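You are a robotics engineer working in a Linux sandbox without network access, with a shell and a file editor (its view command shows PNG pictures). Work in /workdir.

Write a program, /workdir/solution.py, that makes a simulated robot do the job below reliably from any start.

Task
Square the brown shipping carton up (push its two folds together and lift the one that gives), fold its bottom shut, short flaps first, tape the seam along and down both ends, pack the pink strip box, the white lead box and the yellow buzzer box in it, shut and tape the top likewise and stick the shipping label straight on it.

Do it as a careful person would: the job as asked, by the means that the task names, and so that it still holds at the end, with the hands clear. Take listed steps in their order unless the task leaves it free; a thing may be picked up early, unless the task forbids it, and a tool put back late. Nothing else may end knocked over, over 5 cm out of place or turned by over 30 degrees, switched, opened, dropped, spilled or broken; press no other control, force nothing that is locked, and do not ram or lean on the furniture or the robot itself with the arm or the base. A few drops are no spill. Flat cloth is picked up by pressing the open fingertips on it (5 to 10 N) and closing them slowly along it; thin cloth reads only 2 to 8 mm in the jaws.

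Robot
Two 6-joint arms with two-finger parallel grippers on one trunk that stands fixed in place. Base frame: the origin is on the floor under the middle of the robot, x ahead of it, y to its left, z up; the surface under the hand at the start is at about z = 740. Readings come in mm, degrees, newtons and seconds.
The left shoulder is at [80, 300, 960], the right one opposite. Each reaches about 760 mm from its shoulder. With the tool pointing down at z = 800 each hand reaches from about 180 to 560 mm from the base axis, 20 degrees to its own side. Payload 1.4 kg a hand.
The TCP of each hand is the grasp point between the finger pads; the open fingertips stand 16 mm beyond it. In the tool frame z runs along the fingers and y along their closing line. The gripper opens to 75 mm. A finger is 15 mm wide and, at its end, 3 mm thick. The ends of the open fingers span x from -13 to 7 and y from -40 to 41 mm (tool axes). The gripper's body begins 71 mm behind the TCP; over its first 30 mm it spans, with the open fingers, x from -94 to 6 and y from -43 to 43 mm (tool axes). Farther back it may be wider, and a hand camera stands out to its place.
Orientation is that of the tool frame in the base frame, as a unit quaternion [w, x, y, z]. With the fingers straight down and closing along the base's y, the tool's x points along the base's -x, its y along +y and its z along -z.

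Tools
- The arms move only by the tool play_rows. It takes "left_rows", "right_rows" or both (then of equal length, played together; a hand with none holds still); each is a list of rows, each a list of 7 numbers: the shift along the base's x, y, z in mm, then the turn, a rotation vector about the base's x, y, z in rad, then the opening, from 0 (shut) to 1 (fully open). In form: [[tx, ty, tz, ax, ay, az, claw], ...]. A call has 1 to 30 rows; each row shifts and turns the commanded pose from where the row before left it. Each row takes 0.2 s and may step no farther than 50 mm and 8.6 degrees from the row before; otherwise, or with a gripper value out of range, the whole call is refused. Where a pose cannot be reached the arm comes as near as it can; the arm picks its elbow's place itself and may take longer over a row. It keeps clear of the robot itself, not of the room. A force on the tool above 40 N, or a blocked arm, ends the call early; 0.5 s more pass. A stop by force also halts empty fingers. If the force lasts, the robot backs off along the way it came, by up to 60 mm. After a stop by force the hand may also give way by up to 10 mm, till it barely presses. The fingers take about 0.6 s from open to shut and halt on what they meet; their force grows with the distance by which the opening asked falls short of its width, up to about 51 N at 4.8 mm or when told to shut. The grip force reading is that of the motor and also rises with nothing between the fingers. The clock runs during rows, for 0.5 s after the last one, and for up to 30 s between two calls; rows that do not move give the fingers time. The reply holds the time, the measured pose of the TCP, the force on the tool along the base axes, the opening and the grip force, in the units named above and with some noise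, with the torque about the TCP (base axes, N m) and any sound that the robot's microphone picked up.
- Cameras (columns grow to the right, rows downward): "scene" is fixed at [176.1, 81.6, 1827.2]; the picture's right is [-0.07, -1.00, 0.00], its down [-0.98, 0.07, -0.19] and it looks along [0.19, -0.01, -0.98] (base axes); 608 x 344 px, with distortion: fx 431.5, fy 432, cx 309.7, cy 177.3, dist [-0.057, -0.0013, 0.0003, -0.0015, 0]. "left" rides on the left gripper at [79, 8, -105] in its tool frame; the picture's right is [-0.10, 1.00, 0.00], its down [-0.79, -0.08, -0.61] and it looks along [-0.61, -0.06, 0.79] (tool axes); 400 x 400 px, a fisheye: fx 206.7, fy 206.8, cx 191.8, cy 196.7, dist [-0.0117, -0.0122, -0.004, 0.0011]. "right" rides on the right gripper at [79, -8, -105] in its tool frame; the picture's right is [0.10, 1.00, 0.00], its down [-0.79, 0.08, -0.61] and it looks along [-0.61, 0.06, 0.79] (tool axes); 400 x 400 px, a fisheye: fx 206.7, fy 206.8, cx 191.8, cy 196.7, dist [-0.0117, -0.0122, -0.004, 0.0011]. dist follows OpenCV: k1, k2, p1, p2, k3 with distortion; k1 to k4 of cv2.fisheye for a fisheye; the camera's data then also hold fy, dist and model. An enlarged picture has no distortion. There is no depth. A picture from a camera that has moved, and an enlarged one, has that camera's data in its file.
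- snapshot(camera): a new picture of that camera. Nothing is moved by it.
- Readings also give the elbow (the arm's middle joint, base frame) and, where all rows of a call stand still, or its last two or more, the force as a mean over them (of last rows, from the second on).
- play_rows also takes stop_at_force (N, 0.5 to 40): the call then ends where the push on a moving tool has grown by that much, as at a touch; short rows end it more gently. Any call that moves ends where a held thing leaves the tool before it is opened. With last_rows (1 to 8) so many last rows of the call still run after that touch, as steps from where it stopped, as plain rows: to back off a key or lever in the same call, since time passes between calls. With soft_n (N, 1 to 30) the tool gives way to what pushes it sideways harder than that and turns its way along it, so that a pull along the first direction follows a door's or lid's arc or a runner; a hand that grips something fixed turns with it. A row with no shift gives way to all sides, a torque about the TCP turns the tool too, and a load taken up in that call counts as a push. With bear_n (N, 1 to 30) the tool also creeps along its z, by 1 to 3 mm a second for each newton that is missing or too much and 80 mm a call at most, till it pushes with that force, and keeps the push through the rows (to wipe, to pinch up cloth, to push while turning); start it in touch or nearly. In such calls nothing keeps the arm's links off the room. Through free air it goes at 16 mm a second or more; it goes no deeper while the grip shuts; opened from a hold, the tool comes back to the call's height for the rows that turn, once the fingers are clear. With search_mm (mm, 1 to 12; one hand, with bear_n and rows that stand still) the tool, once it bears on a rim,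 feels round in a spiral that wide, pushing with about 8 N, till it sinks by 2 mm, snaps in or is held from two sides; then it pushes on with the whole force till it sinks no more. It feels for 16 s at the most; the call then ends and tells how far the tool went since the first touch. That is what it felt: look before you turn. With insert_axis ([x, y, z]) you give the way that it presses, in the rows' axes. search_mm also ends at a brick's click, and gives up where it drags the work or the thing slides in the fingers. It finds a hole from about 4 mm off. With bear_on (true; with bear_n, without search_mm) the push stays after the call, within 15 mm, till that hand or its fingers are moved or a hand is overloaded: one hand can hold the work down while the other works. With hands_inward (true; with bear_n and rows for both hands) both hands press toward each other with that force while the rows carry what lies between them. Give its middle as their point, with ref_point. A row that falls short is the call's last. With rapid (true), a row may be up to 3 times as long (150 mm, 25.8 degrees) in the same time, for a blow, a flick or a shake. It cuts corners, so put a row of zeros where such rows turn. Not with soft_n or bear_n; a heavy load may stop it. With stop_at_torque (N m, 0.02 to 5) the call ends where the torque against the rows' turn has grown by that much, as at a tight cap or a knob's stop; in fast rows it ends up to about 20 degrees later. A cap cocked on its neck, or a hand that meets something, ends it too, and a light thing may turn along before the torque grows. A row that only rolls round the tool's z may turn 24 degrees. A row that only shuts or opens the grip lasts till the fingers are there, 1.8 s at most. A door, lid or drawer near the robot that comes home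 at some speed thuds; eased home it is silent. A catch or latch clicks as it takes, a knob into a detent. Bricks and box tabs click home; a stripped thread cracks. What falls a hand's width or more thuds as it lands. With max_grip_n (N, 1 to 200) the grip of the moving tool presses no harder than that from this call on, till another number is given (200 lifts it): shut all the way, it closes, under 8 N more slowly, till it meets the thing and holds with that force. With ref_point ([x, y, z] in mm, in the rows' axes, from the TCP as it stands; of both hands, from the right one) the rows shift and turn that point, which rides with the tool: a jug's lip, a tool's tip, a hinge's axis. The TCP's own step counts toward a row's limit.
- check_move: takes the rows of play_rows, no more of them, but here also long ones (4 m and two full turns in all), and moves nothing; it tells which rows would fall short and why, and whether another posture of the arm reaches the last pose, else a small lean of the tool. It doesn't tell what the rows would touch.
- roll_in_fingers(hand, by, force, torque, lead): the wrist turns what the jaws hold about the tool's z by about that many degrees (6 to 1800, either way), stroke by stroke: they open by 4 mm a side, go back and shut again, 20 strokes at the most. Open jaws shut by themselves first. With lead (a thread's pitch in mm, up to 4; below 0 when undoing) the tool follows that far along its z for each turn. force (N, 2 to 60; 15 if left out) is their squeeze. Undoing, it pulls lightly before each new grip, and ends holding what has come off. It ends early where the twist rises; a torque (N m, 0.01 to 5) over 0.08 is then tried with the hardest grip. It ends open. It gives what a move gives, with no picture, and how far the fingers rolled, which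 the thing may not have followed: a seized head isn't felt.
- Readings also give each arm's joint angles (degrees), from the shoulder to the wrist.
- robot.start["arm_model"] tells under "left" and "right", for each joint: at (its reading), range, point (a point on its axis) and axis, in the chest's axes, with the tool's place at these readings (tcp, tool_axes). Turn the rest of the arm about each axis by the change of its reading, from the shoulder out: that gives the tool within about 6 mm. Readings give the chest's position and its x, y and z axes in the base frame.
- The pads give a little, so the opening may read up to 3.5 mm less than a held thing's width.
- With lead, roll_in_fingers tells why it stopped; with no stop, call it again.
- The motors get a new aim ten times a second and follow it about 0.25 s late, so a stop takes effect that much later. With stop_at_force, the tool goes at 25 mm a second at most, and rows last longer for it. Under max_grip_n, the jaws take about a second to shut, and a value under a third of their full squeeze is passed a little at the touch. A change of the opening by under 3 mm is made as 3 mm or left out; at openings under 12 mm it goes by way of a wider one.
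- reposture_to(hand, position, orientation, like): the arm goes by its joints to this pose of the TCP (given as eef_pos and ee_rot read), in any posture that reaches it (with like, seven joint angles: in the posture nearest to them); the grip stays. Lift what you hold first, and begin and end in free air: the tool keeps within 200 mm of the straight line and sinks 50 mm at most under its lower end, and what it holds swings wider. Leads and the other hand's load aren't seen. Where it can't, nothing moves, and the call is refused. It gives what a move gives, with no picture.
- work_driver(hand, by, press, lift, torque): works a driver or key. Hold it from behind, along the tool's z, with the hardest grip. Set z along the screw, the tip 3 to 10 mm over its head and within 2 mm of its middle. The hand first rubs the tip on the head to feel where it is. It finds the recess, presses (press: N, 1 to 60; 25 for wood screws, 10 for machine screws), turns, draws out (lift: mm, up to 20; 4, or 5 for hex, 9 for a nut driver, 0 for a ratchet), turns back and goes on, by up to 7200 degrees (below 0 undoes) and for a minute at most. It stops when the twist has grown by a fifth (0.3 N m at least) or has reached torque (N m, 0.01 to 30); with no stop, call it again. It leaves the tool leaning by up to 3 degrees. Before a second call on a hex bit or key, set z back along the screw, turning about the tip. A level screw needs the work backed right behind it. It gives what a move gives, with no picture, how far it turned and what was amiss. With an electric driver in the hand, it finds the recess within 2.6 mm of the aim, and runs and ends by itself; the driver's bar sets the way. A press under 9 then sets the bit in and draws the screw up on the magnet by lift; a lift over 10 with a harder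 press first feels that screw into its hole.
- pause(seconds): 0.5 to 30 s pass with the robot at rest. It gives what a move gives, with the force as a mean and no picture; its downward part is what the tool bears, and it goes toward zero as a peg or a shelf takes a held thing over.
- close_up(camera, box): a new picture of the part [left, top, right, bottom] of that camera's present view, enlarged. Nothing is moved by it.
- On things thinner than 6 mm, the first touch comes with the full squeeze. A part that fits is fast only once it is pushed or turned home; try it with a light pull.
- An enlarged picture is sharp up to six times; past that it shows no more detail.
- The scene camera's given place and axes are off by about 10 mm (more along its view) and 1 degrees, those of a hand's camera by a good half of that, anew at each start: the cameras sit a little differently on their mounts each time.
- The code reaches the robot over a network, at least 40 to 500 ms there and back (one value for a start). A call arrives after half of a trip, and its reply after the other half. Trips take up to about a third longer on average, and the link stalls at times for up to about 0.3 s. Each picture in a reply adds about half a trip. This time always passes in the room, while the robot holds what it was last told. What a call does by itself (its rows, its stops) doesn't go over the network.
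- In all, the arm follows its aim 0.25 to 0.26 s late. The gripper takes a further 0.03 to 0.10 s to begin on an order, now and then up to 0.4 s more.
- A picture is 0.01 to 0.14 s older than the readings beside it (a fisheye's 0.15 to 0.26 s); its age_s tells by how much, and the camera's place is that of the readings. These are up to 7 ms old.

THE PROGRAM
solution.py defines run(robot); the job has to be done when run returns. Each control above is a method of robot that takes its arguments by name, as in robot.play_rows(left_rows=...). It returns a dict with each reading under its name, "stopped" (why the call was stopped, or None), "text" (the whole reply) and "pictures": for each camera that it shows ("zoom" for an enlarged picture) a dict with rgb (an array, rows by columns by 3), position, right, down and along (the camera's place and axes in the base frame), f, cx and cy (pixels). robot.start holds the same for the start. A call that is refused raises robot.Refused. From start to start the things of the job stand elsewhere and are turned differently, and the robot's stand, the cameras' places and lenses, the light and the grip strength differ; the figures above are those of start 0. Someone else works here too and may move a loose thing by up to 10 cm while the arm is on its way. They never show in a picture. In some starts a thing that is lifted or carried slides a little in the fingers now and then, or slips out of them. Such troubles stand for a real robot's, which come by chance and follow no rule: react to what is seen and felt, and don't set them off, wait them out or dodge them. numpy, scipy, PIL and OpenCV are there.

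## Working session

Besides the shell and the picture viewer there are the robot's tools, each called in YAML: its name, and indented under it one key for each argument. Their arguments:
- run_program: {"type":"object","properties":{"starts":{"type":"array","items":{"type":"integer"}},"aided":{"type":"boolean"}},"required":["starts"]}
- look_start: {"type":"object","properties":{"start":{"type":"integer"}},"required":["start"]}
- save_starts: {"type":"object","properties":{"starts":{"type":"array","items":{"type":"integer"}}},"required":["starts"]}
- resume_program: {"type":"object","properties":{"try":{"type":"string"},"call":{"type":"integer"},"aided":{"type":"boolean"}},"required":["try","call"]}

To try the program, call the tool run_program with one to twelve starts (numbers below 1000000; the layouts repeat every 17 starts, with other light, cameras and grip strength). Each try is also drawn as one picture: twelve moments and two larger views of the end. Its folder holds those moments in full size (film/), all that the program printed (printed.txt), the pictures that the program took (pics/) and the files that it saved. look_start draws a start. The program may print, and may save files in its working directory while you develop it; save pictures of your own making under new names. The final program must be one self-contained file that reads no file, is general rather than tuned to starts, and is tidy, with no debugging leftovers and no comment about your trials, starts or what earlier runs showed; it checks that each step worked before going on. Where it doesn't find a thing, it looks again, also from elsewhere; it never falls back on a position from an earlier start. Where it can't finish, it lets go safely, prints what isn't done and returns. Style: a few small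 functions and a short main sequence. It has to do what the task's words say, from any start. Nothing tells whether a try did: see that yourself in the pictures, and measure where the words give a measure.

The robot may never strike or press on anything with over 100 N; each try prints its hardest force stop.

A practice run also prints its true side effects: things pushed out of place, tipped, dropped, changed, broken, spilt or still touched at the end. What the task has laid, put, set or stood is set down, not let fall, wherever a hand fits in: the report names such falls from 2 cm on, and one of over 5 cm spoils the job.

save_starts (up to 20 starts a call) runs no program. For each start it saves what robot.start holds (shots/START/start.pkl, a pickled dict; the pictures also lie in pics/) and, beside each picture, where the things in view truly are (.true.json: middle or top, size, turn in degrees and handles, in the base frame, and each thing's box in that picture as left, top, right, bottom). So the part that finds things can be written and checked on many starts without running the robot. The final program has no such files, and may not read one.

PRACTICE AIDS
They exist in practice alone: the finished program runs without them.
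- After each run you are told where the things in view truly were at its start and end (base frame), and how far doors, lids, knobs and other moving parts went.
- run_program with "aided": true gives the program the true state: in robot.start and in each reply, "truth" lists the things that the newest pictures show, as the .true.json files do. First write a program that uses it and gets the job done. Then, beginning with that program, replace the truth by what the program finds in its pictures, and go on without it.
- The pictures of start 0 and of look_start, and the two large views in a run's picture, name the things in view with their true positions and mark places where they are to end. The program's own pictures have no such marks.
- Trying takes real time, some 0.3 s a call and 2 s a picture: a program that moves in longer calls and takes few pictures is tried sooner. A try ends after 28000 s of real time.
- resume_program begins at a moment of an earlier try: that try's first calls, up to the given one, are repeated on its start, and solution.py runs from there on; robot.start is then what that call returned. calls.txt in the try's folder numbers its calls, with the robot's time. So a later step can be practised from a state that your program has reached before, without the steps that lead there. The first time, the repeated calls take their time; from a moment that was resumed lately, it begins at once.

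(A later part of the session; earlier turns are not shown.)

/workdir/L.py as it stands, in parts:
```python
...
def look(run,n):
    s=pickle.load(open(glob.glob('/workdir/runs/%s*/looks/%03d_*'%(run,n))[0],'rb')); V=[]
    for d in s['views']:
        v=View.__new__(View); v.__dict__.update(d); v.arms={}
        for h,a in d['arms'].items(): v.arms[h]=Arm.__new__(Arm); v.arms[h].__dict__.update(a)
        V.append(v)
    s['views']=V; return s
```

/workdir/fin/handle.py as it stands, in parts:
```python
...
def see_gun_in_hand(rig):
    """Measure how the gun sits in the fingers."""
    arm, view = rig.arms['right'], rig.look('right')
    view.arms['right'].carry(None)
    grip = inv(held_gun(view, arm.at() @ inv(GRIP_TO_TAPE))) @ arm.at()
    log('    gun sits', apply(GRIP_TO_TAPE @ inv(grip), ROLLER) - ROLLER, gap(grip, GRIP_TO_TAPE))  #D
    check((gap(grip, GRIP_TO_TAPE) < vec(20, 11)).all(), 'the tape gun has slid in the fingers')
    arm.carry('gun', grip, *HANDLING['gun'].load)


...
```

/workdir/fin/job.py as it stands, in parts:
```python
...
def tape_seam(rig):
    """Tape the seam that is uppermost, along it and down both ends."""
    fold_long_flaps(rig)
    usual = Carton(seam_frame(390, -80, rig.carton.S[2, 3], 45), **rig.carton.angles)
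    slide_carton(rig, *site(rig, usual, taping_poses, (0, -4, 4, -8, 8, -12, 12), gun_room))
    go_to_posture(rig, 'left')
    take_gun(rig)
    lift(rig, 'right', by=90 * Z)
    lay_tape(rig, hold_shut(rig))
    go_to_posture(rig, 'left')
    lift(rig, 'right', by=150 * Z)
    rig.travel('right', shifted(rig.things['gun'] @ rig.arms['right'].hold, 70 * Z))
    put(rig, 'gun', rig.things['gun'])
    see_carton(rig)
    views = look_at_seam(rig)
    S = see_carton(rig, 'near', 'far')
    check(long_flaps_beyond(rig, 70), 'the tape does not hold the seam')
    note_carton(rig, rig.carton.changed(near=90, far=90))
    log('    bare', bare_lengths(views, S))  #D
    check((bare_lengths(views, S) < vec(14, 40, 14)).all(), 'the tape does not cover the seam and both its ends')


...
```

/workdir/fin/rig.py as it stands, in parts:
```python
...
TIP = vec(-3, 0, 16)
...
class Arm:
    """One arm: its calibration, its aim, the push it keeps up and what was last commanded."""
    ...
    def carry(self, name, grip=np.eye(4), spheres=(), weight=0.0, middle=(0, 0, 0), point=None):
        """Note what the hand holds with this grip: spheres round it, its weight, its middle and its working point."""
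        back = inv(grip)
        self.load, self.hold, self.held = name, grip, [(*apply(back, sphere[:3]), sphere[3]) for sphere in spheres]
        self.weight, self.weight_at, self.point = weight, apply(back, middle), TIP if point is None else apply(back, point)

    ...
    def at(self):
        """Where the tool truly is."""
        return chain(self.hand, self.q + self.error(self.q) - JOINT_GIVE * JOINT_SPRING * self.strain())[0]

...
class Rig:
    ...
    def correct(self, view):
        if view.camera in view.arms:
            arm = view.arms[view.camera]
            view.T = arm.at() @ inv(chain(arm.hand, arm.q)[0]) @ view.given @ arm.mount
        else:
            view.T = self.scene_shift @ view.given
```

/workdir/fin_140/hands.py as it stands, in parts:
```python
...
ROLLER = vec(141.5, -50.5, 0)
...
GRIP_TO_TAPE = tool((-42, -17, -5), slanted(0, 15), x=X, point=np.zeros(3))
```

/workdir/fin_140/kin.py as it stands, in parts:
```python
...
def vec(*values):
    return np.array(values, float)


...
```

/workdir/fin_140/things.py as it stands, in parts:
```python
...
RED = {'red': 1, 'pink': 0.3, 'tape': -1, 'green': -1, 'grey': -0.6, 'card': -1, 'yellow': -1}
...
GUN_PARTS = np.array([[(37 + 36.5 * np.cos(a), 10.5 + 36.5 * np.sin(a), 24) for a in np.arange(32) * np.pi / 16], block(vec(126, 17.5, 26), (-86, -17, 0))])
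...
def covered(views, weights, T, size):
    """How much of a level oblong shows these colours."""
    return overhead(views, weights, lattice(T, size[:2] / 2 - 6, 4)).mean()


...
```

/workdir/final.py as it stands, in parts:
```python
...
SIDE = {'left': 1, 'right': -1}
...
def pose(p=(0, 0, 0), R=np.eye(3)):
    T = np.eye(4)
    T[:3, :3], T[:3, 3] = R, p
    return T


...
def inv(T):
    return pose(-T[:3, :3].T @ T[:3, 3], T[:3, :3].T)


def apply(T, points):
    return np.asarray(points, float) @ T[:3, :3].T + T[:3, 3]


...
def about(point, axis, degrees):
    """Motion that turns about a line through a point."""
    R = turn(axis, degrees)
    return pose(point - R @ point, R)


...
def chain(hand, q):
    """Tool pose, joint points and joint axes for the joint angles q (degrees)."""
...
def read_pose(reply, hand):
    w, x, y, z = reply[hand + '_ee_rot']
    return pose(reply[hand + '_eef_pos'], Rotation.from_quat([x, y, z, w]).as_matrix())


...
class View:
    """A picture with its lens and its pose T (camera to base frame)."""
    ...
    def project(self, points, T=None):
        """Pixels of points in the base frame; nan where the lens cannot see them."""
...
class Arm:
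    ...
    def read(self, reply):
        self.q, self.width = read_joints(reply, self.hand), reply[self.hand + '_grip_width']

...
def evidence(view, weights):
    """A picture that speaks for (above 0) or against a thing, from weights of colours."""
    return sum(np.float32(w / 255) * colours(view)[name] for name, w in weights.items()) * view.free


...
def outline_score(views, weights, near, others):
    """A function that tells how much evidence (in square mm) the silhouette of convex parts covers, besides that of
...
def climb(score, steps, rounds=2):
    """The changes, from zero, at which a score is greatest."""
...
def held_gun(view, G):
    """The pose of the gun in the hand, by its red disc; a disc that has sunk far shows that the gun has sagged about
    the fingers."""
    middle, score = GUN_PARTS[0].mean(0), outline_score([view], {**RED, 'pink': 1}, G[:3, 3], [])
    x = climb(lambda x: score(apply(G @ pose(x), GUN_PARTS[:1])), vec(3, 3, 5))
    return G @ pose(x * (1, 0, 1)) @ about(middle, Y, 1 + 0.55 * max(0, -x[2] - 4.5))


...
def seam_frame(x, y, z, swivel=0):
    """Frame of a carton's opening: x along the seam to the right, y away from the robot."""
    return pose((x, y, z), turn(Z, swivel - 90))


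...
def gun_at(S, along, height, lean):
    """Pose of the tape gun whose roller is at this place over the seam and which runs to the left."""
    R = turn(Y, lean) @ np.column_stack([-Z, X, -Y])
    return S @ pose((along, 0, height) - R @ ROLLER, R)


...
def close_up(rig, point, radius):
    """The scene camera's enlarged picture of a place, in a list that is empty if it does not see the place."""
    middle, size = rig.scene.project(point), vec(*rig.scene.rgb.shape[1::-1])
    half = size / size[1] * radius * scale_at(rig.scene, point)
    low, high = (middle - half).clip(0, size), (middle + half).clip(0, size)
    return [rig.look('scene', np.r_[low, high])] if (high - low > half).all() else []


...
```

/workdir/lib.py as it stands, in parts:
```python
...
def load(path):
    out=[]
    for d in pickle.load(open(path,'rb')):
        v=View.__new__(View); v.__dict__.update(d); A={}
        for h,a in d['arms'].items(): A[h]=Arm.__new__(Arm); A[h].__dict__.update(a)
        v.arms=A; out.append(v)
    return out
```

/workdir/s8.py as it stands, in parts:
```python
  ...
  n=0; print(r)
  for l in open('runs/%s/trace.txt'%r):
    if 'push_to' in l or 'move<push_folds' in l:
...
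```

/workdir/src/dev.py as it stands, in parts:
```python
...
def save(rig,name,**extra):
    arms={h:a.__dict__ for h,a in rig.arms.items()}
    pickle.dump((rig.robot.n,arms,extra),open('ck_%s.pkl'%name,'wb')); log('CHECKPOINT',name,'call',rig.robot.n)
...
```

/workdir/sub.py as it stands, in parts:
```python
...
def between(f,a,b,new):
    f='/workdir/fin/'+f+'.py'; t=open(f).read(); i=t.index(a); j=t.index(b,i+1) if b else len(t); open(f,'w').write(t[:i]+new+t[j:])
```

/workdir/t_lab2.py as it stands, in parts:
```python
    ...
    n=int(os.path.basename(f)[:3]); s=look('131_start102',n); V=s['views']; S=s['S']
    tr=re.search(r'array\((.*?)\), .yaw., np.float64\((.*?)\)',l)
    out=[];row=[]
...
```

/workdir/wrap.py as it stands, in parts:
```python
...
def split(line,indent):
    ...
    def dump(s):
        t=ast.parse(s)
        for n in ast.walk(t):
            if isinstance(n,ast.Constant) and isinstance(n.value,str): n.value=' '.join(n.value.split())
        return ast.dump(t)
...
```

View /workdir/pics/m.png

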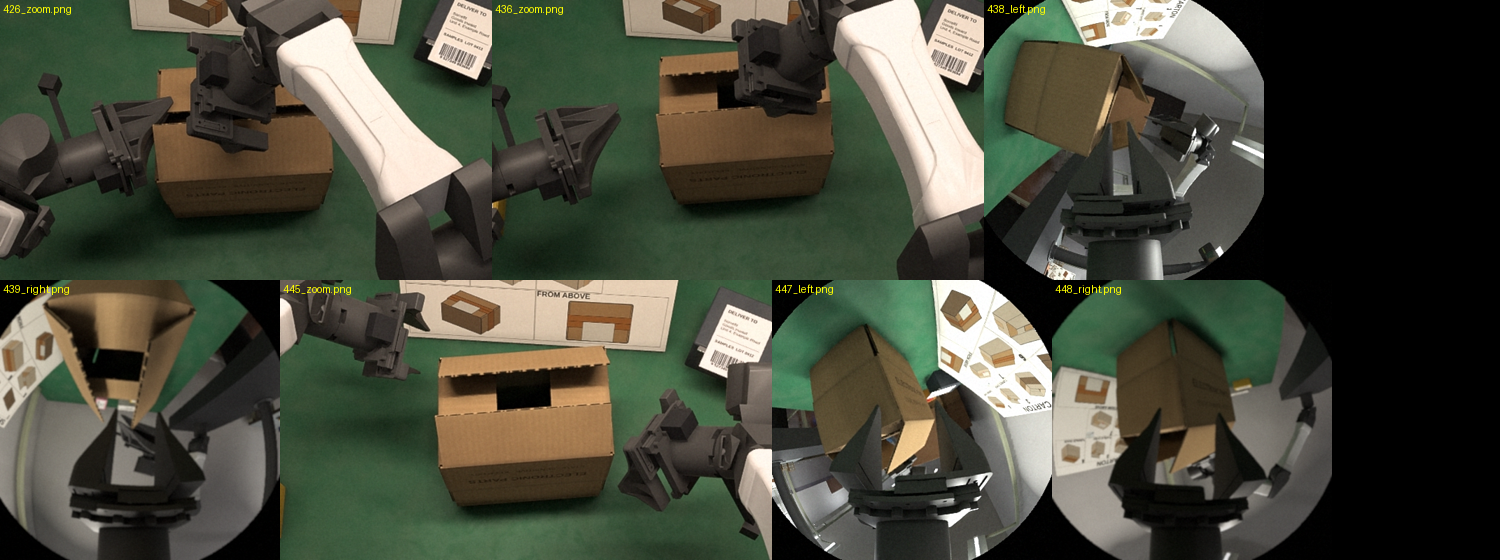

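```bash
cd /workdir; awk '$2>1330 && $2<1480 {printf "%s:%s:%s ", $1,$2,substr($4,1,2)}' runs/141_start1002/calls.txt; echo; grep -A22 "gun sits" runs/142_start1002/log.txt | tail -23 | cut -c1-150; grep -n "gun sits" -h runs/13[29]*/log.txt runs/142*/log.txt | sed 's/np.float64//g' | cut -c1-70 | awk '{$1="";print}' | head -50 | sed 's/gun sits//; s/(([0-9.]*), (\([0-9]*\.[0-9]\).*/\1/' | tr '\n' ';'
```

```text
930:1330.3:pl 931:1330.6:cl 932:1332.2:pa 933:1332.5:sn 934:1334.7:pl 935:1335.8:pl 936:1336.8:pl 937:1337.9:pl 938:1339.4:pl 939:1340.6:pl 940:1342.1:pl 941:1343.3:pl 942:1345.2:pl 943:1348.7:pl 944:1349.8:pl 945:1350.8:pl 946:1351.9:pl 947:1352.2:cl 948:1353.7:pa 949:1354.0:sn 950:1356.7:pl 951:1358.2:pl 952:1358.5:cl 953:1364.9:pl 954:1366.3:pa 955:1366.6:sn 956:1368.0:pl 957:1369.1:pl 958:1370.1:pl 959:1371.1:pl 960:1372.6:pl 961:1374.2:pl 962:1375.8:pl 963:1377.1:pl 964:1378.7:pl 965:1380.4:pl 966:1381.9:pl 967:1383.0:pl 968:1384.2:pl 969:1386.1:pl 970:1388.0:pl 971:1390.0:pl 972:1391.7:pl 973:1395.3:pl 974:1398.2:pl 975:1402.0:pl 976:1405.3:pl 977:1407.2:pl 978:1408.6:pl 979:1410.6:pl 980:1412.6:pl 981:1415.0:pl 982:1417.5:pl 983:1418.8:pl 984:1420.0:pl 985:1421.7:pl 986:1423.3:pl 987:1426.7:pl 988:1428.6:pl 989:1430.0:pl 990:1431.7:pl 991:1434.9:pl 992:1437.3:pl 993:1444.8:pl 994:1447.8:pl 995:1449.0:pl 996:1450.2:pl 997:1451.3:pl 998:1452.4:pl 999:1453.4:pl 1000:1455.0:pl 1001:1456.3:pl 1002:1457.5:pl 1003:1459.1:pl 1004:1459.4:cl 1005:1460.9:pa 1006:1461.2:sn 1007:1462.0:cl 1008:1464.3:pl 1009:1465.3:pl 1010:1467.2:pl 1011:1468.4:pl 1012:1469.4:pl 1013:1470.5:pl 1014:1472.3:pl 1015:1477.2:pl 1016:1477.5:cl 1017:1479.0:pa 1018:1479.4:sn 
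    gun sits [-1.3  0.  -1.6] (np.float64(2.080387374608839), np.float64(0.9999999999999998))
     ready roller [156.6   3.7 -23.9] F [ 0.7  0.5 -2. ] w 21.8 grip off [ 0.6 -0.8  1. ]
     up roller [126.   -1.7 -21.1] F [ 4.2  0.1 -7.4] w 21.8 
     over roller [91.5 -2.6 16.7] F [ 5.   2.1 -4.6] w 21.8 
     first half roller [ 9.4  2.4 13.8] F [4.4 2.8 1.5] w 21.8 grip off [0.1 0.5 0.7]
     second half roller [-90.4   0.8  14.1] F [ 2.6 -1.7  0.8] w 21.8 
   holds t1359 l at [426.3 -27.8 857.5] err [-5.8 -0.4  5.8] 1.5deg F [ 0.7  2.1 12.9] w 0.0
     edge roller [-101.7   -2.    13.7] F [ 2.1 -3.6  1.4] w 21.8 
     round roller [-134.2    0.2  -19.8] F [-0.6 -0.8 -1.2] w 21.8 
     down roller [-126.     1.5  -52.1] F [-5.1 -1.  -1.6] w 21.8 grip off [ 1.8 -2.3  3.9]
     cut roller [-131.5    7.6  -50.1] F [-4.6  3.7 -3.9] w 21.8 
     away roller [-156.    -0.5  -71.8] F [ 2.6 -4.  -3.6] w 21.8 
   holds t1380 l at [425.8 -28.6 857.5] err [-6.3 -1.1  5.8] 1.7deg F [-0.4  2.  13. ] w 0.0
    gun score 1.59
   #81 t1409 gun [ 378. -581.] 20 err [-1.   0.5] 0.2 ['s', 'r']
   #82 t1409 s [391.6 -80.1 843. ] yaw 42.4 tip 0 w=92 n=90 f=90 l=89 r=89 fit 0.36 | off [0.4 1.3] 0.0  tip 0
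camera left (-40, 62, 0, 230) 10 0.99
camera right (80, 50, 0, 230) 10 0.73
   #84 t1424 slr [391.3 -80.5 843. ] yaw 42.6 tip 0 w=92 n=89 f=87 l=89 r=89 fit 0.37 | off [-0.2  0.6] -0.1  tip 0
    bare [np.int64(0), np.int64(0), np.int64(0)]
== 10 put_gun_back call 978 t1424
turning grip 25
    gun score 1.70
  [ 0.5 0. -2.8] 0.9;  [-0.3 0. -2.2] 0.9;  [ 2.7 0. -5.8] 1.0;  [-1.6 -0. -4.6] 0.9;  [ 1.8 0. -6.2] 0.9;  [ 1.7 0. -5.9] 0.9;  [ 1.1 -0. -3.8] 0.9;  [ 0.2 -0. -5.4] 1.0;  [-1.7 0. -4. ] 1.0;  [-1.9 -0. -4.7] 0.9;  [ 1.2 0. -11.4] 2.4;  [-0.7 0. -7.8] 1.4;  [ 1.1 -0. -1.6] 0.9;  [-21.7 -0. -83.8] 23.1;  [ 2.8 -0. -1.6] 0.9;  [ 0.5 -0. -10.9] 2.2;  [-0.2 0. -7.7] 1.3;  [ 0.6 0. -11.2] 2.3;  [ 1.2 0. -11.3] 2.3;  [ 0.3 0. -0.2] 1.0;  [ 0.6 -0. -1.4] 0.9;  [ 0.5 -0. -3. ] 0.9;  [3. 0. 3.6] 0.9;  [ 4.2 -0. -5.1] 0.9;  [ 2.4 -0. -13.5] 2.9;  [-0.5 -0. 0.1] 1.0;  [-0.5 0. -2.1] 0.9;  [ 2.8 0. -10.9] 2.2;  [ 0.3 0. -4.9] 0.9;  [ -36.7 0. -110.6] 31.3;  [-0. -0. 0.3] 1.0;  [-3.5 0. 0. ] 0.9;  [-0.6 0. 0.5] 0.9;  [-1.2 0. 3.4] 0.9;  [-1.7 0. -1.7] 0.9;  [ 2.1 -0. -5. ] 0.9;  [ 3.7 0. -3.8] 1.0;  [ 0.7 -0. 0.8] 0.9;  [ 1.4 -0. -1.2] 1.0;  [ 1.8 0. -4.9] 0.9;  [-1.3 0. -1.6] 0.9;
```

```bash
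cd /workdir; cat > solution.py <<'E'
import pickle
def run(robot):
    s=robot.start
    out=[s]+[robot.snapshot(camera=c) for c in ('scene','right','left')]+[robot.close_up(camera='scene',box=[200,60,420,184])]
    pickle.dump(out,open('probe.pkl','wb'))
E
```

```text
(no output)
```

resume_program:
  try: "141_start1002"
  call: 965
  aided: true

```text
start 1002: the program ran to its end; ended at 1383 s after 4 calls; force stops 0; side effects: ship carton back top is still touched; ship carton front top is still touched; tape gun is still touched; picture: runs/143_start1002/film.png
truly, at the start (base frame, mm): pink strip box middle [240.0, 113.0, 758.0], turned -9.0 degrees; brown shipping carton inside top [403.0, -188.0, 818.0], turned -177.0 degrees; white lead box middle [399.0, 237.0, 759.0], turned 1.0 degrees; yellow buzzer box middle [512.0, 153.0, 757.0], turned 44.0 degrees; shipping label middle [455.0, -450.0, 815.0], turned -90.0 degrees; brown shipping carton back wall middle [255.0, -240.0, 751.0], turned to 178.0 degrees (shut 90.0, open 0.0); brown shipping carton back top flap middle [259.0, -328.0, 751.0], turned to 0.0 degrees (shut 90.0, open 0.0); brown shipping carton back bottom flap middle [251.0, -151.0, 751.0], turned to 0.0 degrees (shut 90.0, open 0.0); brown shipping carton left wall middle [440.0, -231.0, 748.0], turned to 2.0 degrees (shut 90.0, open 0.0); brown shipping carton front top flap middle [409.0, -322.0, 742.0], turned to 0.0 degrees (shut 90.0, open 0.0); brown shipping carton front bottom flap middle [401.0, -144.0, 742.0], turned to 0.0 degrees (shut 90.0, open 0.0); brown shipping carton left top flap middle [444.0, -316.0, 748.0], turned to 0.0 degrees (shut 90.0, open 0.0); brown shipping carton left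 bottom flap middle [436.0, -147.0, 748.0], turned to 0.0 degrees (shut 90.0, open 0.0); label feeder middle [481.0, -450.0, 777.0], turned -90.0 degrees; red tape gun middle [344.0, -576.0, 769.0], turned 10.0 degrees; leaflet middle [669.0, -130.0, 873.0], turned -90.0 degrees
truly, at the end (base frame, mm): brown shipping carton middle [446.0, -47.0, 792.0], turned -49.0 degrees; shipping label middle [455.0, -450.0, 815.0], turned -90.0 degrees; brown shipping carton left top flap middle [343.0, -43.0, 839.0], turned to 90.0 degrees (shut 90.0, open 0.0); brown shipping carton left wall middle [317.0, -15.0, 792.0], turned to 87.4 degrees (shut 90.0, open 0.0); brown shipping carton front top flap middle [417.0, -72.0, 843.0], turned to 90.3 degrees (shut 90.0, open 0.0); brown shipping carton back top flap middle [363.0, -127.0, 843.0], turned to 90.3 degrees (shut 90.0, open 0.0); red tape gun middle [530.0, -269.0, 938.0], turned 130.0 degrees; brown shipping carton back wall middle [334.0, -152.0, 792.0], turned to 92.6 degrees (shut 90.0, open 0.0); brown shipping carton right top flap middle [437.0, -156.0, 839.0], turned to 90.0 degrees (shut 90.0, open 0.0); brown shipping carton right bottom flap middle [437.0, -156.0, 745.0], turned to 89.7 degrees (shut 90.0, open 0.0); brown shipping carton right wall middle [463.0, -184.0, 792.0], turned to 87.4 degrees (shut 90.0, open 0.0); leaflet middle [683.0, -126.0, 873.0], turned -89.0 degrees; label feeder middle [481.0, -450.0, 777.0], turned -90.0 degrees
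truly, parts that move: brown shipping carton back wall turns from 90 (shut) to 0 (open) degrees: 178 at the start, 60 to 178 on the way, 92.6 at the end; brown shipping carton back top flap turns from 90 (shut) to 0 (open) degrees: 0 at the start, -1.6 to 90.3 on the way, 90.3 at the end; brown shipping carton back bottom flap turns from 90 (shut) to 0 (open) degrees: 0 at the start, -6.7 to 90.3 on the way, 90 at the end; brown shipping carton left wall turns from 90 (shut) to 0 (open) degrees: 2 at the start, 2 to 120 on the way, 87.4 at the end; brown shipping carton front top flap turns from 90 (shut) to 0 (open) degrees: 0 at the start, -6.6 to 90.3 on the way, 90.3 at the end; brown shipping carton front bottom flap turns from 90 (shut) to 0 (open) degrees: 0 at the start, -1.5 to 90.3 on the way, 90 at the end; brown shipping carton left top flap turns from 90 (shut) to 0 (open) degrees: 0 at the start, -1.5 to 125.6 on the way, 90 at the end; brown shipping carton left bottom flap turns from 90 (shut) to 0 (open) degrees: 0 at the start, 0 to 112.3 on the way, 89.7 at the end
```

```bash
cd /workdir; cp final.py solution.py; cat > /tmp/a.py <<'E'
import os
os.environ['MODS']='kin cam plan rig mask cal see things carton hands track world handle fold job'; exec(open('/workdir/L.py').read())
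from PIL import Image
o=pickle.load(open('/workdir/runs/143_start1002/probe.pkl','rb'))
s=o[0]; print(s['text'][:600])
T={t['name']:t for r in o for t in r.get('truth') or []}
print(T['red tape gun'])
for h in SIDE: print(h,read_pose(s,h)[:3].round(2))
ims=[Image.fromarray(list(r['pictures'].values())[0]['rgb']) for r in o[2:]]
m=Image.new('RGB',(1450,400)); x=0
for i in ims: m.paste(i,(x,0)); x+=i.width
m.save('/workdir/pics/m.png')
S=seam_frame(390,-99.5,843,41)
print('gun centre in S',apply(inv(S),T['red tape gun']['centre']),'planned',apply(inv(S),gun_at(S,112,26,23)[:3,3]))
E
python3 /tmp/a.py; grep -B3 -A3 "gun sits" runs/142_start1002/log.txt | cut -c1-140 | tail -7
```

```text
time: 1380.4
left_eef_pos: [312.7, -39.6, 864.9]
left_ee_rot: [0.273, 0.374, 0.875, -0.14]
left_wrist_force: [-2.5, 2.3, 23.8]
left_torque: [0.07, 0.19, -0.04]
left_grip_width: 40.2
left_grasp_force: 0.1
left_joint angles: [53.3, 17.6, 0.0, 116.2, 10.4, 91.7, 6.4]
left_elbow: [120.0, 220.0, 1212.0]
right_eef_pos: [554.6, -269.8, 1019.9]
right_ee_rot: [0.5, -0.151, 0.784, 0.337]
right_wrist_force: [7.3, -4.3, -3.4]
right_torque: [-0.44, -0.34, 0.17]
right_grip_width: 21.8
right_grasp_force: 57.9
right_joint angles: [-12.3, 18.4, 0.0, 101.9, -2.7, 36.1, 0.2]
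right_elbow: [161.1, -322.2, 1210.9]

{'name': 'red tape gun', 'centre': [530.0, -269.0, 938.0], 'size': [307.0, 125.0, 58.0], 'yaw': 130.0, 'tilt': 90, 'foot_top_z': [772.0, 1103.0], 'handles': [[539.0, -279.0, 1032.0]]}
left [[ -0.57   0.73   0.37 312.7 ]
 [  0.58   0.68  -0.45 -39.6 ]
 [ -0.58  -0.04  -0.81 864.9 ]]
right [[  -0.45   -0.57    0.68  554.6 ]
 [   0.1     0.73    0.68 -269.8 ]
 [  -0.88    0.38   -0.27 1019.9 ]]
gun centre in S [219.77  -5.54  95.  ] planned [213.77  -0.   136.52]
   grip t1291 r at [ 341.5 -614.2  763.9] err [ 0.6 -0.4 -0.1] 0.2deg F [ 2.1 -3.   0. ] w 21.8
   #76 t1302 sl [391.6 -79.8 843. ] yaw 42.4 tip 0 w=92 n=48 f=44 l=89 r=89 fit 0.42 | off [0.2 0.7] -0.2  tip 0
   #77 t1307 s [391.1 -79.2 843. ] yaw 42.1 tip 0 w=92 n=95 f=81 l=89 r=89 fit 0.44 | off [0.1 1.9] -0.5 n+5 f-9 tip 0
    gun sits [-1.3  0.  -1.6] (np.float64(2.080387374608839), np.float64(0.9999999999999998))
     ready roller [156.6   3.7 -23.9] F [ 0.7  0.5 -2. ] w 21.8 grip off [ 0.6 -0.8  1. ]
     up roller [126.   -1.7 -21.1] F [ 4.2  0.1 -7.4] w 21.8 
     over roller [91.5 -2.6 16.7] F [ 5.   2.1 -4.6] w 21.8 
```

View /workdir/pics/m.png

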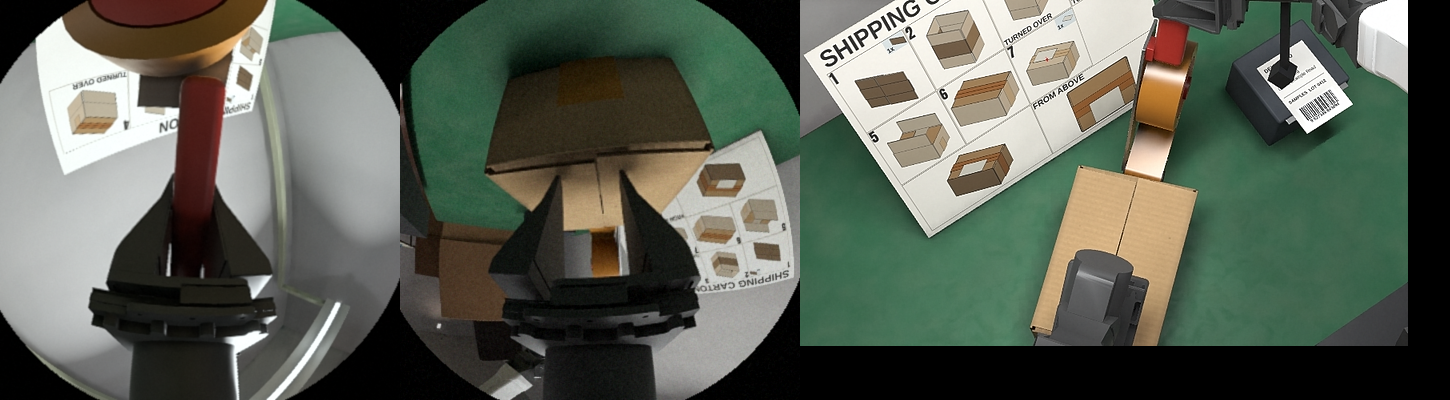

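```bash
cd /workdir; cat > /tmp/b.py <<'E'
import os
os.environ['MODS']='kin cam plan rig mask cal see things carton hands'; exec(open('/workdir/L.py').read())
np.set_printoptions(precision=0,suppress=True)
for d in sorted(glob.glob('runs/14[02]_start*')):
    ck=pickle.load(open(d+'/ck03.pkl','rb')); arms={}
    for h,a in ck['arms'].items(): arms[h]=Arm.__new__(Arm); arms[h].__dict__.update(a)
    LK=sorted(glob.glob(d+'/looks/*carton.pkl')); seen=[]
    LN=[(s['n'],s['found'][0]) for f in LK if 18<int(os.path.basename(f)[:3])<85 for s in [pickle.load(open(f,'rb'))]]
    out=''
    for l in open(d+'/trace.txt'):
        w=l.split()
        if not re.match(r'send<move<(fold_long_flaps|hold_shut)',w[3]): continue
        n=int(w[0]); S=[S for m,S in LN if m<n][-1]
        for m in re.finditer(r'\| (l|r) q \[(.*?)\] trail \[(.*?)\] F \[(.*?)\] w ([\d.]+)',l):
            h='left' if m[1]=='l' else 'right'
            if h=='left' and 'fold_long' in w[3]: continue
            a=arms[h]; a.q=np.array(m[2].split(),float); a.sent=chain(h,a.q+np.array(m[3].split(),float))[0]
            T=inv(S)@a.at(); out+=' %s%s r%.0f F%.0f w%.0f;'%(m[1],apply(T,TIP),np.degrees(np.arcsin(T[2,1])),float(m[4].split()[2]),float(m[5]))
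    print(d[5:],re.sub(r'\.|(?<=\[) +| (?= )','',re.sub(r'r\[[^;]*w4[01];(?= l)|r\[[^;]*w4[01];$','',out)))
E
python3 /tmp/b.py
```

```text
140_start134 
140_start143 
140_start145 
140_start147 
140_start150 
140_start151 
142_start1000 
142_start1001 
142_start1002 
```

```bash
cd /workdir; grep -m2 hold_shut runs/142_start1000/trace.txt | cut -c1-200; sed -i "s/r'send<move<(fold_long_flaps|hold_shut)'/r'(send<)?move<(fold_long_flaps|hold_shut)'/" /tmp/b.py; sed -i "s/if not re.match(r'(send<)?move<(fold_long_flaps|hold_shut)',w\[3\])/if not re.search(r'move<(fold_long_flaps|hold_shut)',w[3])/" /tmp/b.py; python3 /tmp/b.py
```

```text
444 t668.7 1 settle<reach<hold_shut | l q [-47.4   9.8  93.5  45.6   3.2  -4.8] trail [ 0.2  1.5 -1.6 -0.7  0.7  0.5] F [-3.1  3.8 -3.4 -1.   7.   0. ] w 74.8 g 0 
445 t669.9 1 settle<reach<hold_shut | l q [-47.4   9.9  94.4  45.5   3.   -4.7] trail [ 0.2  1.4  0.1 -0.6 -0.6  0.4] F [-0.3 -0.1  2.1  4.   1.   6. ] w 74.8 g 0 
140_start134  r[-23 -12 17] r5 F18 w75; r[-20 -18 11] r4 F18 w42; 
140_start143  r[-25 -3 15] r3 F17 w74; r[-22 -1 7] r-0 F15 w40; 
140_start145  r[-24 1 16] r1 F16 w75; r[-22 -1 5] r0 F13 w40; 
140_start147  r[-23 -2 17] r3 F16 w75; r[-20 -7 6] r1 F15 w40; 
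140_start150  r[-21 -10 15] r4 F18 w75; r[-21 -19 11] r4 F19 w42; 
140_start151  r[-21 -8 13] r3 F17 w75; r[-19 -10 6] r2 F15 w40; 
142_start1000  r[-22 -10 18] r4 F18 w75; r[-23 -21 12] r4 F18 w42; l[-84 -5 22] r-1 F10 w74; l[-82 -5 9] r-1 F22 w39; r[-23 -3 15] r2 F16 w74; r[-19 -3 7] r0 F15 w41; l[-90 1 19] r0 F10 w74; l[-88 3 8] r0 F24 w40;
142_start1001  r[-19 -5 14] r3 F17 w74; r[-18 -6 6] r1 F16 w41; l[-89 -2 20] r-0 F10 w75; l[-89 -3 7] r-1 F22 w40; r[-26 12 15] r-2 F15 w74; r[-22 16 8] r-4 F12 w41; l[-88 0 21] r0 F11 w74; l[-88 0 9] r1 F25 w40;
142_start1002  r[-25 10 16] r-1 F17 w74; r[-22 18 8] r-4 F14 w40; l[-88 -3 20] r-1 F11 w74; l[-89 -5 7] r-1 F22 w40; r[-26 14 16] r-1 F16 w75; r[-25 23 9] r-5 F11 w40; l[-86 -2 21] r-0 F12 w74; l[-87 -3 9] r-0 F23 w40;
```

```bash
cd /workdir; sed -i "s/S=\[S for m,S in LN if m<n\]\[-1\]/S=[S for m,S in LN if m>n][0]/; s/glob.glob('runs\/14\[02\]_start\*')/glob.glob('runs\/14[02]_start*')/" /tmp/b.py; python3 /tmp/b.py; grep -h -A3 "near [0-9]" runs/140_start134/log.txt | cut -c1-130 | tail -14
```

```text
140_start134  r[-37 -36 17] r5 F18 w75; r[-35 -42 11] r4 F18 w42; 
140_start143  r[-41 -7 15] r3 F17 w74; r[-39 -5 7] r-0 F15 w40; 
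140_start145  r[-36 -8 16] r1 F16 w75; r[-34 -10 5] r0 F13 w40; 
140_start147  r[-36 -15 17] r3 F16 w75; r[-34 -20 6] r1 F15 w40; 
140_start150  r[-34 -31 15] r4 F18 w75; r[-34 -41 11] r4 F19 w42; 
140_start151  r[-28 -25 13] r3 F17 w75; r[-27 -27 6] r2 F15 w40; 
142_start1000  r[-39 -31 18] r4 F18 w75; r[-39 -42 12] r4 F18 w42; l[-84 -9 22] r-1 F10 w74; l[-82 -9 9] r-1 F22 w39; r[-25 -4 15] r2 F16 w74; r[-21 -4 7] r0 F15 w41; l[-90 3 19] r0 F10 w74; l[-88 5 8] r0 F24 w40;
142_start1001  r[-25 -22 14] r3 F17 w74; r[-23 -22 6] r1 F16 w41; l[-85 -3 20] r-0 F10 w75; l[-85 -3 7] r-1 F22 w40; r[-32 17 15] r-2 F15 w74; r[-29 21 8] r-4 F12 w41; l[-85 0 21] r0 F11 w74; l[-85 0 9] r1 F25 w40;
142_start1002  r[-39 32 16] r-1 F17 w74; r[-36 39 8] r-4 F14 w40; l[-85 -4 20] r-1 F11 w74; l[-86 -6 7] r-1 F22 w40; r[-42 27 16] r-1 F16 w75; r[-41 36 9] r-5 F11 w40; l[-85 -2 21] r-0 F12 w74; l[-86 -4 9] r-0 F23 w40;
    near 13 8 [-23.4   9.3  62.7]
    near 18 10 [-23.2  14.9  60.4]
    near 26 10 [-23.5  23.3  57. ]
    near 37 10 [-23.   33.7  50.4]
    near 43 9 [-22.8  38.2  46.9]
    near 43 9 [-22.7  38.2  46.9]
    near 43 11 [-22.4  37.1  45.6]
    near 43 12 [-22.4  37.3  46.1]
    near 43 12 [-22.4  37.3  46.1]
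    near 43 12 [-22.4  37.3  46.1]
    near 43 12 [-21.8  37.8  46.1]
   #26 t426 slr [408.3 -47.3 918. ] yaw 1.6 tip 0 w=88 n=65 f=67 l=89 r=89 fit 0.33 | off [-0.3 -1.4] 0.1 n+15 tip 0
   #27 t437 slr [433.3 -60.7 918. ] yaw 2.5 tip 0 w=88 n=41 f=44 l=89 r=89 fit 0.36 | off [ 0.1 -1.1] -0.1  tip 0
DONE t437
```

```bash
cd /workdir; cat > gh.py <<'E'
import os
os.environ['MODS']='kin cam plan rig mask cal see things carton hands'; exec(open('/workdir/L.py').read())
np.set_printoptions(precision=0,suppress=True)
def measure(v):
    a=v.arms['right']; a.carry(None)
    t=time.time(); grip=inv(held_gun(v,a.at()@inv(GRIP_TO_TAPE)))@a.at()
    return apply(GRIP_TO_TAPE@inv(grip),ROLLER)-ROLLER,time.time()-t
o=pickle.load(open('/workdir/runs/143_start1002/probe.pkl','rb'))
v=View(o[2]['pictures']['right']); v.camera='right'; v.given=v.T; v.arms={h:Arm(h,o[0]) for h in SIDE}
ck=pickle.load(open('runs/142_start1002/ck03.pkl','rb'))
for h,a in v.arms.items(): a.offset,a.mount=ck['arms'][h]['offset'],ck['arms'][h]['mount']
Rig.correct(None,v); print('slid',measure(v))
for d in sorted(glob.glob('runs/1[34][2-9]_start*')):
    out=''
    for f in sorted(glob.glob(d+'/looks/*gun_held.pkl')):
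        s=look(d[5:]+'/..'+'/'+d[5:],int(os.path.basename(f)[:3])); v=s['views'][0]
        m,t=measure(v); out+=str(m)
    if out: print(d[5:],re.sub(r'\.|(?<=\[) +| (?= )','',out))
print(t)
E
time python3 gh.py 2>&1 | tail -32
```

```text
slid (array([ 10235.,      0., -20600.]), 0.04990816116333008)
138_start137 [-0 -0 -5][-0 0 -5][0 0 -3][2 0 -4][3 0 -4][3 -0 -3]
138_start139 [-0 -0 -5][-0 -0 -5][1 0 -6][-1 0 -4][-0 0 -5][-0 0 -4]
138_start143 [0 0 2][0 0 2][1 -0 4][-1 -0 2][-1 -0 1][-0 0 2]
138_start145 [-0 0 -5][0 0 -5][-1 0 -1][4 -0 -8][4 -0 -7][4 0 -4]
139_start147 [4 -0 -5][4 -0 -5][4 0 -5][2 0 -14][3 -0 -14][3 -0 -17]
139_start149 [-1 0 0][-0 0 -1][-1 0 0][-0 0 -2][-1 0 -3][-1 -0 -1]
139_start150 [3 0 -11][3 0 -10][4 -0 -8][0 0 -5][0 0 -4][1 -0 -4]
139_start151 [0 0 0][1 -0 0][1 0 1]
139_start152 [-4 0 -0][-3 -0 0][-3 0 1][-1 0 1][-1 0 1][-0 -0 1]
139_start153 [-1 0 3][-1 0 3][-1 0 4][-2 0 -2][-1 -0 -1][-1 0 -0]
142_start1000 [2 -0 -5][2 -0 -5][2 0 -5][4 0 -4][3 -0 -4][3 -0 -3]
142_start1001 [1 -0 1][2 -0 1][1 0 1][1 0 -1][1 -0 -1][2 0 -1]
142_start1002 [2 -0 -5][1 -0 -4][1 0 -4][-1 0 -1][-1 0 -2][-2 0 -0]
0.04127049446105957
real	0m3.515s
user	0m3.393s
sys	0m0.243s
```

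```bash
cd /workdir; cat > gh2.py <<'E'
import os
os.environ['MODS']='kin cam plan rig mask cal see things carton hands'; exec(open('/workdir/L.py').read())
from PIL import Image
np.set_printoptions(precision=0,suppress=True)
o=pickle.load(open('/workdir/runs/143_start1002/probe.pkl','rb'))
v=View(o[2]['pictures']['right']); v.camera='right'; v.given=v.T; v.arms={h:Arm(h,o[0]) for h in SIDE}
ck=pickle.load(open('runs/142_start1002/ck03.pkl','rb'))
for h,a in v.arms.items(): a.offset,a.mount=ck['arms'][h]['offset'],ck['arms'][h]['mount']
Rig.correct(None,v); V=[v]
for d in ('139_start147','142_start1000','139_start150'):
    f=sorted(glob.glob('runs/'+d+'/looks/*gun_held.pkl'))[-1]; V.append(look(d,int(os.path.basename(f)[:3]))['views'][0])
rows=[]
for v in V:
    a=v.arms['right']; a.carry(None); G=a.at()@inv(GRIP_TO_TAPE); W={**RED,'pink':1}
    for parts in (GUN_PARTS[:1],GUN_PARTS):
        score=outline_score([v],W,G[:3,3],[]); xs=range(-30,75,5)
        print(np.array([score(apply(G@pose((x,0,0)),parts)) for x in xs])/10)
    im=v.rgb.copy(); x=42 if v is V[0] else 0
    for p in v.project(apply(G@pose((x,0,0)),GUN_PARTS.reshape(-1,3))):
        if np.isfinite(p).all(): cv2.circle(im,tuple(int(c) for c in p),1,(0,255,255),-1)
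    e=(127+127*evidence(v,W)).clip(0,255).astype(np.uint8); rows.append(np.vstack([im[:300],np.dstack([e]*3)[:300]]))
Image.fromarray(np.hstack(rows)).save('pics/m.png')
E
python3 gh2.py
```

```text
[-192. -227. -251. -252. -242. -226. -217. -210. -199. -180. -152. -118.  -81.  -39.    3.   41.   72.   45.   21.    5.    0.]
[-154. -184. -202. -197. -182. -159. -143. -128. -107.  -80.  -42.    1.   48.  102.  155.  204.  243.  207.  173.  146.  132.]
[-84. -67. -42.  -6.  37.  83. 122. 135.  99.  68.  50.  43.  38.  32.  22.  13.   5.   0.   0.   0.   0.]
[-49. -27.   4.  45.  94. 146. 192. 204. 164. 127. 101.  84.  68.  52.  40.  34.  33.  36.  43.  50.  59.]
[  6.  17.  38.  71. 123. 183. 241. 266. 217. 170. 127.  90.  60.  47.  40.  36.  30.  21.  13.   6.   2.]
[ 42.  58.  83. 122. 179. 245. 308. 332. 277. 222. 170. 124.  84.  67.  63.  65.  70.  73.  76.  80.  84.]
[-35. -16.  11.  47.  89. 130. 167. 140. 103.  72.  48.  39.  33.  26.  17.   6.   0.   0.   0.   0.   0.]
[  1.  25.  57.  99. 147. 193. 234. 207. 165. 125.  93.  74.  56.  44.  36.  32.  36.  45.  52.  59.  67.]
```

View /workdir/pics/m.png

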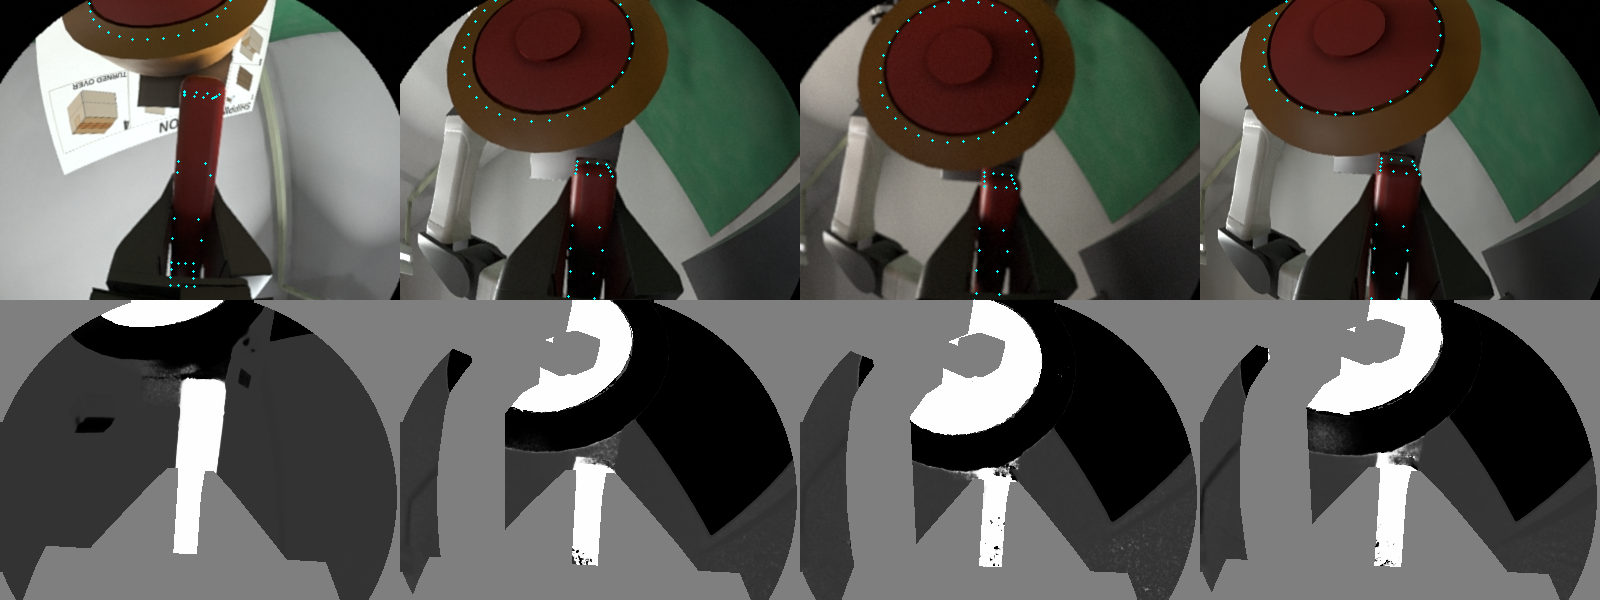

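```bash
cd /workdir; python3 - <<'E'
from sub import *
between('things','def held_gun(view, G):','def covered(','''def held_gun(view, G):
    """The pose of the gun in the hand, by its red parts; a disc that has sunk far shows that the gun has sagged about the fingers."""
    def moved(x):
        return G @ pose(x) @ about(GUN_PARTS[0].mean(0), Y, 1 + 0.55 * np.clip(-x[2] - 4.5, 0, 60))
    score = outline_score([view], {**RED, 'pink': 1}, G[:3, 3], [])
    start = max((slide * X for slide in range(-30, 76, 5)), key=lambda x: score(apply(moved(x), GUN_PARTS)))
    return moved((start + climb(lambda x: score(apply(moved(start + x), GUN_PARTS)), vec(3, 3, 5))) * (1, 0, 1))


''')
E
sed -i "s/a=v.arms\['right'\]; a.carry(None)/a=v.arms['right']; a.carry(None); v.arms={'right':a}/" gh.py; grep -n -A12 "^def held_gun" fin/things.py | tail -5; python3 gh.py
```

```text
102-
103-def covered(views, weights, T, size):
104-    """How much of a level oblong shows these colours."""
105-    return overhead(views, weights, lattice(T, size[:2] / 2 - 6, 4)).mean()
106-
slid (array([46.,  0.,  6.]), 0.04795503616333008)
138_start137 [-0 -0 -5][-0 0 -5][0 0 -4][2 0 -4][3 0 -4][3 -0 -3]
138_start139 [0 0 -4][0 -0 -6][0 0 -4][-1 0 -4][-0 0 -5][-0 0 -4]
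138_start143 [0 0 2][0 0 2][1 -0 2][-1 -0 2][-1 -0 1][-0 0 1]
138_start145 [0 -0 -5][0 -0 -4][-0 0 -3][4 -0 -7][4 0 -8][4 0 -6]
139_start147 [4 0 -5][4 0 -5][4 0 -5][2 0 -14][3 -0 -14][3 -0 -14]
139_start149 [-0 0 -0][-0 0 -0][-1 0 0][-0 0 -2][-1 -0 -2][-1 -0 -2]
139_start150 [2 0 -11][3 0 -10][4 0 -8][0 0 -5][0 0 -5][1 -0 -4]
139_start151 [0 -0 0][1 -0 -0][1 0 1]
139_start152 [-4 0 -0][-3 -0 -0][-3 -0 1][-0 0 1][-1 0 1][-0 -0 1]
139_start153 [-1 0 3][-1 0 3][-1 0 4][-2 0 -2][-1 0 -1][-1 0 -1]
142_start1000 [2 -0 -5][2 -0 -5][3 -0 -5][4 0 -4][3 -0 -4][3 -0 -3]
142_start1001 [1 -0 1][2 -0 0][1 0 1][1 0 -1][1 0 -1][2 0 -1]
142_start1002 [2 -0 -5][1 -0 -4][1 0 -4][-1 0 -1][-1 0 -2][-2 0 -1]
0.04443836212158203
```

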